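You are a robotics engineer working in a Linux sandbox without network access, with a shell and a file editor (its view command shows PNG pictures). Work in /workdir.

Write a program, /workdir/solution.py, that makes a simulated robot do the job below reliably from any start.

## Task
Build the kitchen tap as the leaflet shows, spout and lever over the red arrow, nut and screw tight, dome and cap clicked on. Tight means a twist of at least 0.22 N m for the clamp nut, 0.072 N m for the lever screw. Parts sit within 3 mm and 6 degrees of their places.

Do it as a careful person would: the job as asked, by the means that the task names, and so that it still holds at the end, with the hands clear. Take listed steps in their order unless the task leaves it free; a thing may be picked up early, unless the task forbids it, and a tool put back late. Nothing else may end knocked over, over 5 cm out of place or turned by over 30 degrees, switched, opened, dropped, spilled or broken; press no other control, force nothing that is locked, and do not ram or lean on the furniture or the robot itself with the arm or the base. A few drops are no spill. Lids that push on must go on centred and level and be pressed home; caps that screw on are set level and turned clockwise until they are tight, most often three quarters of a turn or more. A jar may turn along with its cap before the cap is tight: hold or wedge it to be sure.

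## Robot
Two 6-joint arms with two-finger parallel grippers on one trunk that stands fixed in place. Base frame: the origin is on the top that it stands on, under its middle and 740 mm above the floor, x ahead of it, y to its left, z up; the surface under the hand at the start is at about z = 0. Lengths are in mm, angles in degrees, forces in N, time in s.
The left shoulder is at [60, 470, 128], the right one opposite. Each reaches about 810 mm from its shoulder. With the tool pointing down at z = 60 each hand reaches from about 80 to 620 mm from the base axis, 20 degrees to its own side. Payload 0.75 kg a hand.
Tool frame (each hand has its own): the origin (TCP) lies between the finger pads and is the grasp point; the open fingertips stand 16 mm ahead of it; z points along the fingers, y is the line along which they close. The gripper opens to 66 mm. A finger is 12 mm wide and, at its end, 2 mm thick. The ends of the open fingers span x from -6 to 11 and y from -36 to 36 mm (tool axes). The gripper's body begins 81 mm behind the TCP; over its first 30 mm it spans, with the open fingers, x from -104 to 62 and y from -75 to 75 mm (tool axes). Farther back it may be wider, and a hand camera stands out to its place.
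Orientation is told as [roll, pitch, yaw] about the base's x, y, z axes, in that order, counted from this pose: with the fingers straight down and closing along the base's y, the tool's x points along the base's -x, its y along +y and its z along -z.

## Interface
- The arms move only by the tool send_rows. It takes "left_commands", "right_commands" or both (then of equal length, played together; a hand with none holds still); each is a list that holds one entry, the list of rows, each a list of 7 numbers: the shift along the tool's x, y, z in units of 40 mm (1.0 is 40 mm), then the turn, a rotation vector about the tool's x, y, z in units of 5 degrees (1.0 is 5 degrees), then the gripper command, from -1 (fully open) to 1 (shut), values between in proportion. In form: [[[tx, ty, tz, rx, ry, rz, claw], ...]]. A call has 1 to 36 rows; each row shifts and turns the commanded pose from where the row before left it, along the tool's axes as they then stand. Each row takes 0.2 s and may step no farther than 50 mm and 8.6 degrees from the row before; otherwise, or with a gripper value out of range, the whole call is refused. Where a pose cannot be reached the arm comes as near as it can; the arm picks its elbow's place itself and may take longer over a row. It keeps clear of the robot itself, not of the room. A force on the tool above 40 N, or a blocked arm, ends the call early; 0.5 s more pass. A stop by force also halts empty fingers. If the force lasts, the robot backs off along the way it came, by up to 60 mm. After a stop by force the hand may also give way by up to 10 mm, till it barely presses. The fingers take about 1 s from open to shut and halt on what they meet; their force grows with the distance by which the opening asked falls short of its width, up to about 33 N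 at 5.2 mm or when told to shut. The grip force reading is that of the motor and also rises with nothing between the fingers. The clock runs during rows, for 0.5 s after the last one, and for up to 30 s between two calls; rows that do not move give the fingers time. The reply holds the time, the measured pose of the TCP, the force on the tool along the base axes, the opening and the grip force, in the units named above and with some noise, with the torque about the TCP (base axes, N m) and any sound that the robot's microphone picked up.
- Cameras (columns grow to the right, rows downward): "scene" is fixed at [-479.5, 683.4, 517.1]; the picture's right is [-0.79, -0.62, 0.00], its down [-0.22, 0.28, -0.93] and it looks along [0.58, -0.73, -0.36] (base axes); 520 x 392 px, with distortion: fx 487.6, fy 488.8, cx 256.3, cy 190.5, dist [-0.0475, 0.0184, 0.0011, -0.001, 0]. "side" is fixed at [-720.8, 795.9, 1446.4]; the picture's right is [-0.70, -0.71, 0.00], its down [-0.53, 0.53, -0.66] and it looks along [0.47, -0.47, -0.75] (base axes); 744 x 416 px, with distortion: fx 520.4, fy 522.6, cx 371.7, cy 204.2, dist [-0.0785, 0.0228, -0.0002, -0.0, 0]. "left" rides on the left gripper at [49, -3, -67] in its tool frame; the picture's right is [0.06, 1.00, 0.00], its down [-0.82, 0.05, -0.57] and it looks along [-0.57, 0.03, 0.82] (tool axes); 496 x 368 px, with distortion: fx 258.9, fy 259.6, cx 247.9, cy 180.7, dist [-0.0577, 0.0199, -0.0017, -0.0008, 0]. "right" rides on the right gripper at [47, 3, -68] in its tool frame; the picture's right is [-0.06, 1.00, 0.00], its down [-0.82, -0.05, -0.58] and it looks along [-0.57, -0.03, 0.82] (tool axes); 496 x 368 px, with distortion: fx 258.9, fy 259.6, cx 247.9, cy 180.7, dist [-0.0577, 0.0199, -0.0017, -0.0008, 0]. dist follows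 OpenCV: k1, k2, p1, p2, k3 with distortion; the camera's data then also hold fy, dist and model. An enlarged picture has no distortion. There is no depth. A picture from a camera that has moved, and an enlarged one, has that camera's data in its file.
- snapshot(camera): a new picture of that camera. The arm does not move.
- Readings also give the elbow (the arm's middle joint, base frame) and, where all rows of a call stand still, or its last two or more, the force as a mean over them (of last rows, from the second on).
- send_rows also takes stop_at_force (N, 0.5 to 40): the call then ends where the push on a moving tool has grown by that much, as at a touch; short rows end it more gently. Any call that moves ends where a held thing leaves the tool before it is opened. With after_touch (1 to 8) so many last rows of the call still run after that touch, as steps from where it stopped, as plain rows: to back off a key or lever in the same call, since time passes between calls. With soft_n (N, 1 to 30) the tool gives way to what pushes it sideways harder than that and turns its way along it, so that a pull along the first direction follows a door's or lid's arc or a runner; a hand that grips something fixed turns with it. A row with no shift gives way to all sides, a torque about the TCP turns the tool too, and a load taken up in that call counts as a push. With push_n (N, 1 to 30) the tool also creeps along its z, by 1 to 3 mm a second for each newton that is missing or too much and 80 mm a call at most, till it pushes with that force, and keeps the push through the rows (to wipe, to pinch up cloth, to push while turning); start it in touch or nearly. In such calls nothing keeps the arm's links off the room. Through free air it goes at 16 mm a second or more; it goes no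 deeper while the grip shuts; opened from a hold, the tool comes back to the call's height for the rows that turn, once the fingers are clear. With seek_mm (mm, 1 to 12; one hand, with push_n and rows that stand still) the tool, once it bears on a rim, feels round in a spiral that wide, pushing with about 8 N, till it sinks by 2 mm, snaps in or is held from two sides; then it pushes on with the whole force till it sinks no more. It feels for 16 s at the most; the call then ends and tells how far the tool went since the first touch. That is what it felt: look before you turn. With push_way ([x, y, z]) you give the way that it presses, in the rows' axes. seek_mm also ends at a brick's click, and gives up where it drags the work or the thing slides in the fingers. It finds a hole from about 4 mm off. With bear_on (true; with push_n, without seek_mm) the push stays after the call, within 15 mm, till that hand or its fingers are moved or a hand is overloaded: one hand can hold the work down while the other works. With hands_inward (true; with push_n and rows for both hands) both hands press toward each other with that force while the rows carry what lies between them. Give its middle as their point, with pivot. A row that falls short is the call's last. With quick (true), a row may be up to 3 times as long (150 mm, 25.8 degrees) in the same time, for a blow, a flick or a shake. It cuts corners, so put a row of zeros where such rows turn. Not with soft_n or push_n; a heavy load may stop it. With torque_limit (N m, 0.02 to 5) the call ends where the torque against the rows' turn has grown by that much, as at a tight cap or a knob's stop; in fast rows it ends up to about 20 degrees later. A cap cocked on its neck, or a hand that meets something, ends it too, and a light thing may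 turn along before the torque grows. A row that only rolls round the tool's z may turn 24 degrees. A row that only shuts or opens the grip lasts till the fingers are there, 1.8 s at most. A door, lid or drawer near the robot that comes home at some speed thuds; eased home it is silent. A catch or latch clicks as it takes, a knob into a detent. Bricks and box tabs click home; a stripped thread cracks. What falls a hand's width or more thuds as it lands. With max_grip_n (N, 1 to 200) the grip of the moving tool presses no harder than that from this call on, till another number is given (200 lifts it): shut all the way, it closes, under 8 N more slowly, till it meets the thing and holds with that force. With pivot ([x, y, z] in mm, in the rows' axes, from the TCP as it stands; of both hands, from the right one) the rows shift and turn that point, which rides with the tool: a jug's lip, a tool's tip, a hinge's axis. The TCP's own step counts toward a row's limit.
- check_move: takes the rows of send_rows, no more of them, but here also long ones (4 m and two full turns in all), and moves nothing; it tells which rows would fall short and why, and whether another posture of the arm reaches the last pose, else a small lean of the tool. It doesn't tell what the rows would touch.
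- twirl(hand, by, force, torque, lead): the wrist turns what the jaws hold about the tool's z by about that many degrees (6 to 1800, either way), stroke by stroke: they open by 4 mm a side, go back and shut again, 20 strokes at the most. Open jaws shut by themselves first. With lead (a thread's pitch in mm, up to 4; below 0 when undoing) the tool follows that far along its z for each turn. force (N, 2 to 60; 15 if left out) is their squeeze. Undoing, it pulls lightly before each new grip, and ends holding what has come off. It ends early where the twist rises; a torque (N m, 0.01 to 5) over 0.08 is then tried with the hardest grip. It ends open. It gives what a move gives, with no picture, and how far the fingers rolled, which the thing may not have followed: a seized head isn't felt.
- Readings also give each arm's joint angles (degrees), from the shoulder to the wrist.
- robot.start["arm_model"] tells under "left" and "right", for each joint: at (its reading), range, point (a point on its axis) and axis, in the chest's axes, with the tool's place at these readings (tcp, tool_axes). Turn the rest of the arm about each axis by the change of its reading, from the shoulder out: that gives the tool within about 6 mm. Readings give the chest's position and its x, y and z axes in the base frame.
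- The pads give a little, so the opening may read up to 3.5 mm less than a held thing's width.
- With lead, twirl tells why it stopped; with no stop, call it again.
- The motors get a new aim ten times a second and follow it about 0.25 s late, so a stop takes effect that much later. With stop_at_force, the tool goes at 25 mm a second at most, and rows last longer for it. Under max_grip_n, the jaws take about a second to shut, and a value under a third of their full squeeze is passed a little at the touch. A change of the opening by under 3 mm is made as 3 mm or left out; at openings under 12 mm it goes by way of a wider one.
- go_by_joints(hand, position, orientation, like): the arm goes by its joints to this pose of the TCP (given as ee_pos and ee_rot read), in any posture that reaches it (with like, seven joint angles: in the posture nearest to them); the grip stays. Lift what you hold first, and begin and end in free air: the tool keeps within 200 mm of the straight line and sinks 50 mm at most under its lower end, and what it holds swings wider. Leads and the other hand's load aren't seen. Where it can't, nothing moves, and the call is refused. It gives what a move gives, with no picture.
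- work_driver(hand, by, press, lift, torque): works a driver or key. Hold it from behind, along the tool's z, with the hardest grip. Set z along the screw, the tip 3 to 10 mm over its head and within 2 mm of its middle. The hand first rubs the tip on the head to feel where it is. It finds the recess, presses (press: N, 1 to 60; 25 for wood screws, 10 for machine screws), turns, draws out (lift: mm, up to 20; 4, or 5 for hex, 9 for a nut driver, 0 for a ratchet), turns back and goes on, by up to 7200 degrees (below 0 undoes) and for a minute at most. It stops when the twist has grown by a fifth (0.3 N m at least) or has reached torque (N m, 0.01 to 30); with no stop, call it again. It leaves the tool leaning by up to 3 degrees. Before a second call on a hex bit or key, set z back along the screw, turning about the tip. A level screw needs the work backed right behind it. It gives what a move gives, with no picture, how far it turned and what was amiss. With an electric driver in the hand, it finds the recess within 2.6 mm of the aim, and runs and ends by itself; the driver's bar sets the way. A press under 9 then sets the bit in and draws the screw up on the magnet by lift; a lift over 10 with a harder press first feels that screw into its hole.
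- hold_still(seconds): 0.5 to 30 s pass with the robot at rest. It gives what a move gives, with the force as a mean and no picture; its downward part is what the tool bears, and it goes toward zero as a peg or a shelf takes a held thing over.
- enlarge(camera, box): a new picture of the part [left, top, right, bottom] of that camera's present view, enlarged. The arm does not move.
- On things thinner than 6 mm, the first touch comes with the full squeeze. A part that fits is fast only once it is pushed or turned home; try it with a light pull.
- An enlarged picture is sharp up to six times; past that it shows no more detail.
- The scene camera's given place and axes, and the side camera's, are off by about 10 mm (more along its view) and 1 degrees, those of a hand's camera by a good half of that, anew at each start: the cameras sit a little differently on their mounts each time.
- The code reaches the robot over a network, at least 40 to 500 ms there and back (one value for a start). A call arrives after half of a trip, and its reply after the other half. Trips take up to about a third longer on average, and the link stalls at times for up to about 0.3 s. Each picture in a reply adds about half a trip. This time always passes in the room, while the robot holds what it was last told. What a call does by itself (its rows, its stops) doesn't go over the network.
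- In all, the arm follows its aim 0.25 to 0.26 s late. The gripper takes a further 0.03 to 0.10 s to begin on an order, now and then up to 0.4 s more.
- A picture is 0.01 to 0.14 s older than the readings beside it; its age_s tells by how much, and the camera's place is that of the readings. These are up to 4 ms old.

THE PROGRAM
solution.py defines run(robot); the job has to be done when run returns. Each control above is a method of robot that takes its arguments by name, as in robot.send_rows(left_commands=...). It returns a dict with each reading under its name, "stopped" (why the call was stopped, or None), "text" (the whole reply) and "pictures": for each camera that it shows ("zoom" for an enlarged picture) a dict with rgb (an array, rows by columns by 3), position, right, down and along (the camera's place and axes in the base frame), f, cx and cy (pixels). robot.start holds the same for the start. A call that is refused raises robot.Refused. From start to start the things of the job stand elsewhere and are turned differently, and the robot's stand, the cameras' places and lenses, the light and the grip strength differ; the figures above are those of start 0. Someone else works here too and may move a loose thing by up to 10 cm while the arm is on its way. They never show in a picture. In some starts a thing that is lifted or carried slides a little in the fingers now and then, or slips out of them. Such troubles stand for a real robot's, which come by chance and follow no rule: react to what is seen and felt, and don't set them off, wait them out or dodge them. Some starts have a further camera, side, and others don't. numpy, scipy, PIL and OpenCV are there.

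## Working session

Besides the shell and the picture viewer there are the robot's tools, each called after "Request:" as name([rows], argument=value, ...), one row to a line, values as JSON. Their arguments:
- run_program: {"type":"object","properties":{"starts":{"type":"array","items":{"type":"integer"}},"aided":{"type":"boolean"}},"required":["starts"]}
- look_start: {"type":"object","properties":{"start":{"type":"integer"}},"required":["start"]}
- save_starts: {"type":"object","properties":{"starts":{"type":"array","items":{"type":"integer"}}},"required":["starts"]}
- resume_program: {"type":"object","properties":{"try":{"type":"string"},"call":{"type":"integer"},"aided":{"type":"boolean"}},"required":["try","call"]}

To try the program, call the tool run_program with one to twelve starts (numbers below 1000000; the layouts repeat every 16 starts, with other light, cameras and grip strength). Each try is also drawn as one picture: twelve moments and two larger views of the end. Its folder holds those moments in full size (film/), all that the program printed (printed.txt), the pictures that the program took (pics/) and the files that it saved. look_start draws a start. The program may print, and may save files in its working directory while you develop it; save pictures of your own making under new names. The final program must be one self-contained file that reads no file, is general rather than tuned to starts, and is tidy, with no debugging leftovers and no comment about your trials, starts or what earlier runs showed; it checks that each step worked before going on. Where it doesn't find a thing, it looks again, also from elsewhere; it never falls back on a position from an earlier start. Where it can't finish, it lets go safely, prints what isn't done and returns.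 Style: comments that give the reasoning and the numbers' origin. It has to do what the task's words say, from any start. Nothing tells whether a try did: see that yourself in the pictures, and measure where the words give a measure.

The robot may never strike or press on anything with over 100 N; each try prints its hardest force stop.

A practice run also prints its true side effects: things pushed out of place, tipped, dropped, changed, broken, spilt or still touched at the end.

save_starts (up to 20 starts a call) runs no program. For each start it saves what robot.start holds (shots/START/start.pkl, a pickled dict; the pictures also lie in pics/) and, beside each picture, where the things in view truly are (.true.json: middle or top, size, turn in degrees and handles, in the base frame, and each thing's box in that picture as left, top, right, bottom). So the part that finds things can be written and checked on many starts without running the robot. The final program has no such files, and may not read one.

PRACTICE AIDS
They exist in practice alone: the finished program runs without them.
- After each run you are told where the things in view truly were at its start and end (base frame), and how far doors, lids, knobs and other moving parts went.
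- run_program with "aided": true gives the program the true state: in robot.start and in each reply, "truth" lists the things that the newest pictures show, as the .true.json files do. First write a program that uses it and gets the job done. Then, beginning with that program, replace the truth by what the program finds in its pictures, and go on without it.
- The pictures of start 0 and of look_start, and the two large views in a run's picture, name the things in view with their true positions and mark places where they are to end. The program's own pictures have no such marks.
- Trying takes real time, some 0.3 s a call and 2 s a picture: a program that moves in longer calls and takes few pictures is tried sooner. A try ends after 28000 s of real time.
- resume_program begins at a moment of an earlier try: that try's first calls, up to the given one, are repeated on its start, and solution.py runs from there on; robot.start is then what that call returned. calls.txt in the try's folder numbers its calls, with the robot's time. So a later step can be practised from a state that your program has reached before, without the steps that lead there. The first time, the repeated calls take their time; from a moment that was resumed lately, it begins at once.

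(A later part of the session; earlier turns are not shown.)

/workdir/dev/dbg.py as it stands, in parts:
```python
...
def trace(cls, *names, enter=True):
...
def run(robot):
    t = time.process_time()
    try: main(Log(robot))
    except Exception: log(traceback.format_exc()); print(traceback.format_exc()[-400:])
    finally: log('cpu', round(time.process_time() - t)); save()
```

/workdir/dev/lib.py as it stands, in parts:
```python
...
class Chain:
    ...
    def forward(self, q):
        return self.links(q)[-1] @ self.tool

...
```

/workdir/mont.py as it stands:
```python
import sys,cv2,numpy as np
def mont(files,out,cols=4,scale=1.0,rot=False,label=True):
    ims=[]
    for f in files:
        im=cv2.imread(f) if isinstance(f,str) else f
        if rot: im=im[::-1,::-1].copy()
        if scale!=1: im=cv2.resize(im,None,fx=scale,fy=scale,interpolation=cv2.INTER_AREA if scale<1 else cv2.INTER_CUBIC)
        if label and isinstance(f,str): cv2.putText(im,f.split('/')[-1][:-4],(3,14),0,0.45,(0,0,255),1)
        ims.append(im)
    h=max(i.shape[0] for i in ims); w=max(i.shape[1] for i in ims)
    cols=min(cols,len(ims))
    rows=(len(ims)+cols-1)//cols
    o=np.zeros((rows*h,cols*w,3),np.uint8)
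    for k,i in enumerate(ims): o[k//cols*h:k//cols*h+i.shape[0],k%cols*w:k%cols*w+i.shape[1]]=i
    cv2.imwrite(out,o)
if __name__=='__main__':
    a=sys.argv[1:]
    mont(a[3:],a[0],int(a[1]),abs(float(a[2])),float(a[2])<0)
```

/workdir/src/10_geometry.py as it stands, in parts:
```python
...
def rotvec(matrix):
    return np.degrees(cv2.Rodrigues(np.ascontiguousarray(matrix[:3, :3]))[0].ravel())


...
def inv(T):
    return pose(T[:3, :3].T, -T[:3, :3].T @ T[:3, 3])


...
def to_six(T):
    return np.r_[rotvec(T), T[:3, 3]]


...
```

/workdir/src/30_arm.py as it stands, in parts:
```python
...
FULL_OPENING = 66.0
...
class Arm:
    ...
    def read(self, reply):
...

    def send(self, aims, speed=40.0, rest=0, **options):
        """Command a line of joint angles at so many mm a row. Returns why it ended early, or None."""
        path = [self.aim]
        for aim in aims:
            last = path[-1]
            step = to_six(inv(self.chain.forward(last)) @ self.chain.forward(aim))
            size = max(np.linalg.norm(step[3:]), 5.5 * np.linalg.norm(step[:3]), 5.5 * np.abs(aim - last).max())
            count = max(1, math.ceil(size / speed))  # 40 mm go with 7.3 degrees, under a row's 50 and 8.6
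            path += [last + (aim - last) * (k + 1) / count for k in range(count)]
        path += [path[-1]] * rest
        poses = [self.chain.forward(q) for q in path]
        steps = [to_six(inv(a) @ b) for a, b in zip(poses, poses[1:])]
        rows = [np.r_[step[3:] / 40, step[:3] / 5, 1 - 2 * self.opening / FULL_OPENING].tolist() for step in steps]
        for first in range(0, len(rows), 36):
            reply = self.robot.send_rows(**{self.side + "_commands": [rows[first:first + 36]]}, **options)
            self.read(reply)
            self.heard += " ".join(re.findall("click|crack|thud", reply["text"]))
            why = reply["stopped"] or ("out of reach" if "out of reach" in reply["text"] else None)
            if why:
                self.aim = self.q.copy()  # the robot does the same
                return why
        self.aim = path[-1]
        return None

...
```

Request:
run_program(starts=[16,17,18,19,20,21,22,24], aided=true)

```text
start 16: the program ran to its end; ended at 67 s after 66 calls; force stops 0; side effects: none; picture: runs/010_start16/film.png
truly, at the start (base frame, mm): base ring middle [141.0, 1.0, 5.0], turned -170.0 degrees; tap spout middle [290.0, 313.0, 43.0], turned -90.0 degrees; slip ring middle [165.0, 322.0, 15.0], turned -89.0 degrees; tap cartridge middle [228.0, -172.0, 33.0], turned -131.0 degrees; tap lever middle [315.0, -24.0, 7.0], turned -67.0 degrees; clamp nut middle [339.0, 98.0, 7.0], turned 77.0 degrees; dome cover middle [39.0, -275.0, 12.0], turned 120.0 degrees; lever screw middle [152.0, 98.0, 4.0], turned -6.0 degrees; lever cap middle [241.0, -255.0, 5.0], turned 145.0 degrees; cross screwdriver middle [359.0, -185.0, 106.0], turned 92.0 degrees; leaflet middle [508.0, 69.0, 133.0],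 turned -84.0 degrees
truly, at the end (base frame, mm): base ring middle [141.0, 1.0, 5.0], turned -170.0 degrees; tap spout middle [290.0, 313.0, 43.0], turned -90.0 degrees; slip ring middle [165.0, 322.0, 15.0], turned -89.0 degrees; tap cartridge middle [228.0, -172.0, 33.0], turned -131.0 degrees; tap lever middle [315.0, -24.0, 7.0], turned -67.0 degrees; clamp nut middle [339.0, 98.0, 7.0], turned 77.0 degrees; dome cover middle [39.0, -275.0, 12.0], turned 120.0 degrees; lever screw middle [152.0, 98.0, 4.0], turned -6.0 degrees; lever cap middle [241.0, -255.0, 5.0], turned 145.0 degrees; cross screwdriver middle [359.0, -185.0, 106.0], turned 92.0 degrees
mmands": [rows[first:first + 36]]}, **options)
  File "solution.py", line 1088, in f
    r = getattr(s.r, name)(**kw); s.add(name, kw, r); return r
           ~~~~~~~~~~~~^^
Refused: row 1 steps farther than a row can; nothing moved

start 17: the program ran to its end; ended at 69 s after 66 calls; force stops 0; side effects: none; picture: runs/010_start17/film.png
truly, at the start (base frame, mm): base ring middle [449.0, 60.0, 5.0], turned -21.0 degrees; tap spout middle [414.0, 252.0, 28.0], turned 42.0 degrees; slip ring middle [265.0, 320.0, 15.0], turned -90.0 degrees; tap cartridge middle [244.0, -265.0, 33.0], turned 59.0 degrees; tap lever middle [430.0, -74.0, 7.0], turned 36.0 degrees; clamp nut middle [355.0, -299.0, 7.0], turned -101.0 degrees; dome cover middle [86.0, -201.0, 12.0], turned 132.0 degrees; lever screw middle [198.0, -181.0, 3.0], turned -96.0 degrees; lever cap middle [319.0, -86.0, 5.0], turned -43.0 degrees; cross screwdriver middle [459.0, -184.0, 106.0], turned 92.0 degrees; leaflet middle [651.0, 108.0, 133.0], turned -91.0 degrees
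truly, at the end (base frame, mm): base ring middle [449.0, 60.0, 5.0], turned -21.0 degrees; tap spout middle [414.0, 252.0, 28.0], turned 42.0 degrees; slip ring middle [265.0, 320.0, 15.0], turned -90.0 degrees; tap cartridge middle [244.0, -265.0, 33.0], turned 59.0 degrees; tap lever middle [430.0, -74.0, 7.0], turned 36.0 degrees; clamp nut middle [355.0, -299.0, 7.0], turned -101.0 degrees; dome cover middle [86.0, -201.0, 12.0], turned 132.0 degrees; lever screw middle [198.0, -181.0, 3.0], turned -96.0 degrees; lever cap middle [319.0, -86.0, 5.0], turned -43.0 degrees; cross screwdriver middle [459.0, -184.0, 106.0], turned 92.0 degrees
mmands": [rows[first:first + 36]]}, **options)
  File "solution.py", line 1088, in f
    r = getattr(s.r, name)(**kw); s.add(name, kw, r); return r
           ~~~~~~~~~~~~^^
Refused: row 1 steps farther than a row can; nothing moved

start 18: the program ran to its end; ended at 50 s after 66 calls; force stops 0; side effects: none; picture: runs/010_start18/film.png
truly, at the start (base frame, mm): base ring middle [159.0, 105.0, 5.0], turned 6.0 degrees; tap spout middle [444.0, 126.0, 28.0], turned -96.0 degrees; slip ring middle [265.0, 320.0, 15.0], turned -90.0 degrees; tap cartridge middle [409.0, -65.0, 33.0], turned 70.0 degrees; tap lever middle [295.0, -122.0, 7.0], turned 66.0 degrees; clamp nut middle [383.0, -225.0, 7.0], turned 61.0 degrees; dome cover middle [211.0, -181.0, 12.0], turned -175.0 degrees; lever screw middle [300.0, 176.0, 4.0], turned 25.0 degrees; lever cap middle [455.0, -282.0, 5.0], turned 128.0 degrees; cross screwdriver middle [459.0, -185.0, 106.0], turned 92.0 degrees; leaflet middle [625.0, 129.0, 133.0], turned -84.0 degrees
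truly, at the end (base frame, mm): base ring middle [159.0, 105.0, 5.0], turned 6.0 degrees; tap spout middle [444.0, 126.0, 28.0], turned -96.0 degrees; slip ring middle [265.0, 320.0, 15.0], turned -90.0 degrees; tap cartridge middle [409.0, -65.0, 33.0], turned 70.0 degrees; tap lever middle [295.0, -122.0, 7.0], turned 66.0 degrees; clamp nut middle [383.0, -225.0, 7.0], turned 61.0 degrees; dome cover middle [211.0, -181.0, 12.0], turned -175.0 degrees; lever screw middle [300.0, 176.0, 4.0], turned 25.0 degrees; lever cap middle [455.0, -282.0, 5.0], turned 128.0 degrees; cross screwdriver middle [459.0, -185.0, 106.0], turned 92.0 degrees
mmands": [rows[first:first + 36]]}, **options)
  File "solution.py", line 1088, in f
    r = getattr(s.r, name)(**kw); s.add(name, kw, r); return r
           ~~~~~~~~~~~~^^
Refused: row 1 steps farther than a row can; nothing moved

start 19: the program ran to its end; ended at 94 s after 84 calls; force stops 0; side effects: none; picture: runs/010_start19/film.png
truly, at the start (base frame, mm): base ring middle [215.0, -122.0, 5.0], turned -74.0 degrees; tap spout middle [373.0, 119.0, 28.0], turned 158.0 degrees; slip ring middle [215.0, 270.0, 15.0], turned -90.0 degrees; tap cartridge middle [496.0, -186.0, 33.0], turned -130.0 degrees; tap lever middle [361.0, -100.0, 7.0], turned -176.0 degrees; clamp nut middle [261.0, -264.0, 7.0], turned -49.0 degrees; dome cover middle [159.0, -267.0, 12.0], turned 29.0 degrees; lever screw middle [459.0, -76.0, 3.0], turned -22.0 degrees; lever cap middle [173.0, -32.0, 5.0], turned -104.0 degrees; cross screwdriver middle [409.0, -235.0, 106.0], turned 92.0 degrees; leaflet middle [606.0, 102.0, 133.0], turned -91.0 degrees
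truly, at the end (base frame, mm): base ring middle [215.0, -122.0, 5.0], turned -74.0 degrees; tap spout middle [373.0, 119.0, 28.0], turned 158.0 degrees; slip ring middle [215.0, 270.0, 15.0], turned -90.0 degrees; tap cartridge middle [496.0, -186.0, 33.0], turned -130.0 degrees; tap lever middle [361.0, -100.0, 7.0], turned -176.0 degrees; clamp nut middle [261.0, -264.0, 7.0], turned -49.0 degrees; dome cover middle [159.0, -267.0, 12.0], turned 29.0 degrees; lever screw middle [459.0, -76.0, 3.0], turned -22.0 degrees; lever cap middle [173.0, -32.0, 5.0], turned -104.0 degrees; cross screwdriver middle [409.0, -235.0, 106.0], turned 92.0 degrees

start 20: the program ran to its end; ended at 53 s after 66 calls; force stops 0; side effects: none; picture: runs/010_start20/film.png
truly, at the start (base frame, mm): base ring middle [98.0, 230.0, 5.0], turned 92.0 degrees; tap spout middle [349.0, 307.0, 28.0], turned -32.0 degrees; slip ring middle [215.0, 270.0, 15.0], turned -90.0 degrees; tap cartridge middle [193.0, 91.0, 33.0], turned -93.0 degrees; tap lever middle [295.0, -158.0, 9.0], turned 119.0 degrees; clamp nut middle [149.0, -127.0, 7.0], turned -101.0 degrees; dome cover middle [57.0, -249.0, 12.0], turned 126.0 degrees; lever cap middle [369.0, -105.0, 5.0], turned 169.0 degrees; cross screwdriver middle [409.0, -234.0, 106.0], turned 92.0 degrees; leaflet middle [611.0, 69.0, 133.0], turned -86.0 degrees
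truly, at the end (base frame, mm): base ring middle [98.0, 230.0, 5.0], turned 92.0 degrees; tap spout middle [349.0, 307.0, 28.0], turned -32.0 degrees; slip ring middle [215.0, 270.0, 15.0], turned -90.0 degrees; tap cartridge middle [193.0, 91.0, 33.0], turned -93.0 degrees; tap lever middle [295.0, -158.0, 9.0], turned 119.0 degrees; clamp nut middle [149.0, -127.0, 7.0], turned -101.0 degrees; dome cover middle [57.0, -249.0, 12.0], turned 126.0 degrees; lever cap middle [369.0, -105.0, 5.0], turned 169.0 degrees; cross screwdriver middle [409.0, -234.0, 106.0], turned 92.0 degrees
mmands": [rows[first:first + 36]]}, **options)
  File "solution.py", line 1088, in f
    r = getattr(s.r, name)(**kw); s.add(name, kw, r); return r
           ~~~~~~~~~~~~^^
Refused: row 1 steps farther than a row can; nothing moved

start 21: the program ran to its end; ended at 58 s after 66 calls; force stops 0; side effects: none; picture: runs/010_start21/film.png
truly, at the start (base frame, mm): base ring middle [145.0, 248.0, 5.0], turned -130.0 degrees; tap spout middle [409.0, 275.0, 43.0], turned -77.0 degrees; slip ring middle [265.0, 270.0, 15.0], turned -90.0 degrees; tap cartridge middle [255.0, -250.0, 33.0], turned -59.0 degrees; tap lever middle [383.0, -240.0, 7.0], turned 83.0 degrees; clamp nut middle [446.0, -4.0, 7.0], turned 159.0 degrees; dome cover middle [195.0, -57.0, 12.0], turned 98.0 degrees; lever screw middle [237.0, -166.0, 3.0], turned 173.0 degrees; lever cap middle [204.0, -339.0, 5.0], turned -2.0 degrees; cross screwdriver middle [459.0, -234.0, 106.0], turned 92.0 degrees; leaflet middle [638.0, 114.0, 133.0], turned -97.0 degrees
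truly, at the end (base frame, mm): base ring middle [145.0, 248.0, 5.0], turned -130.0 degrees; tap spout middle [409.0, 275.0, 43.0], turned -77.0 degrees; slip ring middle [265.0, 270.0, 15.0], turned -90.0 degrees; tap cartridge middle [255.0, -250.0, 33.0], turned -59.0 degrees; tap lever middle [383.0, -240.0, 7.0], turned 83.0 degrees; clamp nut middle [446.0, -4.0, 7.0], turned 159.0 degrees; dome cover middle [195.0, -57.0, 12.0], turned 98.0 degrees; lever screw middle [237.0, -166.0, 3.0], turned 173.0 degrees; lever cap middle [204.0, -339.0, 5.0], turned -2.0 degrees; cross screwdriver middle [459.0, -234.0, 106.0], turned 92.0 degrees
mmands": [rows[first:first + 36]]}, **options)
  File "solution.py", line 1088, in f
    r = getattr(s.r, name)(**kw); s.add(name, kw, r); return r
           ~~~~~~~~~~~~^^
Refused: row 1 steps farther than a row can; nothing moved

start 22: the program ran to its end; ended at 57 s after 66 calls; force stops 0; side effects: none; picture: runs/010_start22/film.png
truly, at the start (base frame, mm): base ring middle [119.0, 128.0, 5.0], turned -37.0 degrees; tap spout middle [425.0, 263.0, 28.0], turned -81.0 degrees; slip ring middle [270.0, 320.0, 15.0], turned -88.0 degrees; tap cartridge middle [250.0, -169.0, 33.0], turned 174.0 degrees; tap lever middle [90.0, -310.0, 7.0], turned -64.0 degrees; clamp nut middle [416.0, -362.0, 7.0], turned 153.0 degrees; dome cover middle [568.0, -224.0, 12.0], turned -119.0 degrees; lever screw middle [276.0, 205.0, 3.0], turned 160.0 degrees; lever cap middle [330.0, 178.0, 5.0], turned -17.0 degrees; cross screwdriver middle [459.0, -184.0, 106.0], turned 92.0 degrees; leaflet middle [616.0, 127.0, 133.0], turned -96.0 degrees
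truly, at the end (base frame, mm): base ring middle [119.0, 128.0, 5.0], turned -37.0 degrees; tap spout middle [425.0, 263.0, 28.0], turned -81.0 degrees; slip ring middle [270.0, 320.0, 15.0], turned -88.0 degrees; tap cartridge middle [250.0, -169.0, 33.0], turned 174.0 degrees; tap lever middle [90.0, -310.0, 7.0], turned -64.0 degrees; clamp nut middle [416.0, -362.0, 7.0], turned 153.0 degrees; dome cover middle [568.0, -224.0, 12.0], turned -119.0 degrees; lever screw middle [276.0, 205.0, 3.0], turned 160.0 degrees; lever cap middle [330.0, 178.0, 5.0], turned -17.0 degrees; cross screwdriver middle [459.0, -184.0, 106.0], turned 92.0 degrees
mmands": [rows[first:first + 36]]}, **options)
  File "solution.py", line 1088, in f
    r = getattr(s.r, name)(**kw); s.add(name, kw, r); return r
           ~~~~~~~~~~~~^^
Refused: row 1 steps farther than a row can; nothing moved

start 24: the program ran to its end; ended at 61 s after 66 calls; force stops 0; side effects: none; picture: runs/010_start24/film.png
truly, at the start (base frame, mm): base ring middle [185.0, 371.0, 5.0], turned -116.0 degrees; tap spout middle [333.0, 209.0, 28.0], turned 90.0 degrees; slip ring middle [215.0, 270.0, 15.0], turned -90.0 degrees; tap cartridge middle [161.0, 48.0, 33.0], turned 1.0 degrees; tap lever middle [264.0, -418.0, 7.0], turned 121.0 degrees; clamp nut middle [282.0, -297.0, 7.0], turned -177.0 degrees; dome cover middle [118.0, -218.0, 12.0], turned -14.0 degrees; lever screw middle [276.0, -121.0, 3.0], turned -121.0 degrees; lever cap middle [222.0, -132.0, 5.0], turned 86.0 degrees; cross screwdriver middle [409.0, -234.0, 106.0], turned 92.0 degrees; leaflet middle [577.0, 125.0, 133.0], turned -81.0 degrees
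truly, at the end (base frame, mm): base ring middle [185.0, 371.0, 5.0], turned -116.0 degrees; tap spout middle [333.0, 209.0, 28.0], turned 90.0 degrees; slip ring middle [215.0, 270.0, 15.0], turned -90.0 degrees; tap cartridge middle [161.0, 48.0, 33.0], turned 1.0 degrees; tap lever middle [264.0, -418.0, 7.0], turned 121.0 degrees; clamp nut middle [282.0, -297.0, 7.0], turned -177.0 degrees; dome cover middle [118.0, -218.0, 12.0], turned -14.0 degrees; lever screw middle [276.0, -121.0, 3.0], turned -121.0 degrees; lever cap middle [222.0, -132.0, 5.0], turned 86.0 degrees; cross screwdriver middle [409.0, -234.0, 106.0], turned 92.0 degrees
mmands": [rows[first:first + 36]]}, **options)
  File "solution.py", line 1088, in f
    r = getattr(s.r, name)(**kw); s.add(name, kw, r); return r
           ~~~~~~~~~~~~^^
Refused: row 1 steps farther than a row can; nothing moved
```

```bash
cd /workdir && export OMP_NUM_THREADS=1; python3 - <<'EOF'
p='src/30_arm.py'; s=open(p).read()
s=s.replace('''            step = to_six(inv(self.chain.forward(last)) @ self.chain.forward(aim))
            size = max(np.linalg.norm(step[3:]), 5.5 * np.linalg.norm(step[:3]), 5.5 * np.abs(aim - last).max())
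            count = max(1, math.ceil(size / speed))  # 40 mm go with 7.3 degrees, under a row's 50 and 8.6
            path += [last + (aim - last) * (k + 1) / count for k in range(count)]
''','''            turns, shifts = np.linalg.norm(self.steps(np.linspace(last, aim, 9)).reshape(8, 2, 3), axis=2).max(0) * 8
            size = max(shifts, 5.5 * turns, 5.5 * np.abs(aim - last).max())
            count = max(1, math.ceil(size / speed))  # 40 mm go with 7.3 degrees, under a row's 50 and 8.6
            path += list(np.linspace(last, aim, count + 1)[1:])
''').replace('''        poses = [self.chain.forward(q) for q in path]
        steps = [to_six(inv(a) @ b) for a, b in zip(poses, poses[1:])]
        rows = [np.r_[step[3:] / 40, step[:3] / 5, 1 - 2 * self.opening / FULL_OPENING].tolist() for step in steps]
''','''        claw = 1 - 2 * self.opening / FULL_OPENING
        rows = [np.r_[step[3:] / 40, step[:3] / 5, claw].tolist() for step in self.steps(path)]
''').replace('''    def send(self, aims''','''    def steps(self, path):
        poses = [self.chain.forward(q) for q in path]
        return np.array([to_six(inv(a) @ b) for a, b in zip(poses, poses[1:])])

    def send(self, aims''')
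open(p,'w').write(s)
p='src/10_geometry.py'; s=open(p).read()
s=s.replace("    return np.degrees(cv2.Rodrigues(np.ascontiguousarray(matrix[:3, :3]))[0].ravel())","""    sine = (matrix[[2, 0, 1], [1, 2, 0]] - matrix[[1, 2, 0], [2, 0, 1]]) / 2
    size = max(math.sqrt(sine @ sine), 1e-12)
    return sine / size * math.degrees(math.atan2(size, (matrix[:3, :3].trace() - 1) / 2))""")
open(p,'w').write(s)
EOF
sed -i 's/print(traceback.format_exc()\[-400:\])/print("CRASH", traceback.format_exc()[-100:])/' dev/dbg.py
for s in 16 17 18 19 20 21 22 24; do grep -e '->' -e '>>' -e cpu runs/010_start$s/trace.txt | awk '{printf "%s:%s ", substr($2,5,1),$NF}'; echo; done; tail -3 runs/010_start19/trace.txt; python3 mont.py v/m.png 4 1 $(ls runs/010_start19/pics/*zoom.png | awk 'NR<=40 && NR%5==1 || NR>41 && NR<48 || NR>48')
```

```text
s:True f:True s:True s:True s:True s:True s:True s:True f:True :4 
s:True f:True s:True s:True s:True s:True s:True s:True f:True :4 
s:True f:True s:True s:True s:True s:True s:True s:True f:True :3 
s:True f:True s:True s:True s:True s:True s:True s:True f:False s:True f:False s:True f:True s:True s:True s:True s:True s:True s:True :7 
s:True f:True s:True s:True s:True s:True s:True s:True f:True :3 
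s:True f:True s:True s:True s:True s:True s:True s:True f:True :3 
s:True f:True s:True s:True s:True s:True s:True s:True f:True :4 
s:True f:True s:True s:True s:True s:True s:True s:True f:True :4 
  94.0  add_stand(.,20) -> True
  94.0  [280.3   9.7   0. ] h89.8 l0.0 [array([ 0.39, -0.39, -0.12, -0.2 , -1.29,  3.09,  0.47,  0.23,  0.8 , -1.29, -1.81,  0.59,  0.43,  0.43,  0.  ,  3.02,  8.63, 20.27]), array([ 0.05,  0.36,  0.04,  0.2 ,  1.29, -4.29,  0.18, -0.14, -0.5 , -1.29,  1.11, -0.23,  0.38,  0.24,  0.34, -3.41, -6.64,  3.18])] [array([ 0.  , -0.43, -0.28,  0.  ,  0.  ,  0.  ]), array([ 0.  , -0.59,  0.38,  0.  ,  0.  ,  0.  ])]
  94.0  cpu 7
```

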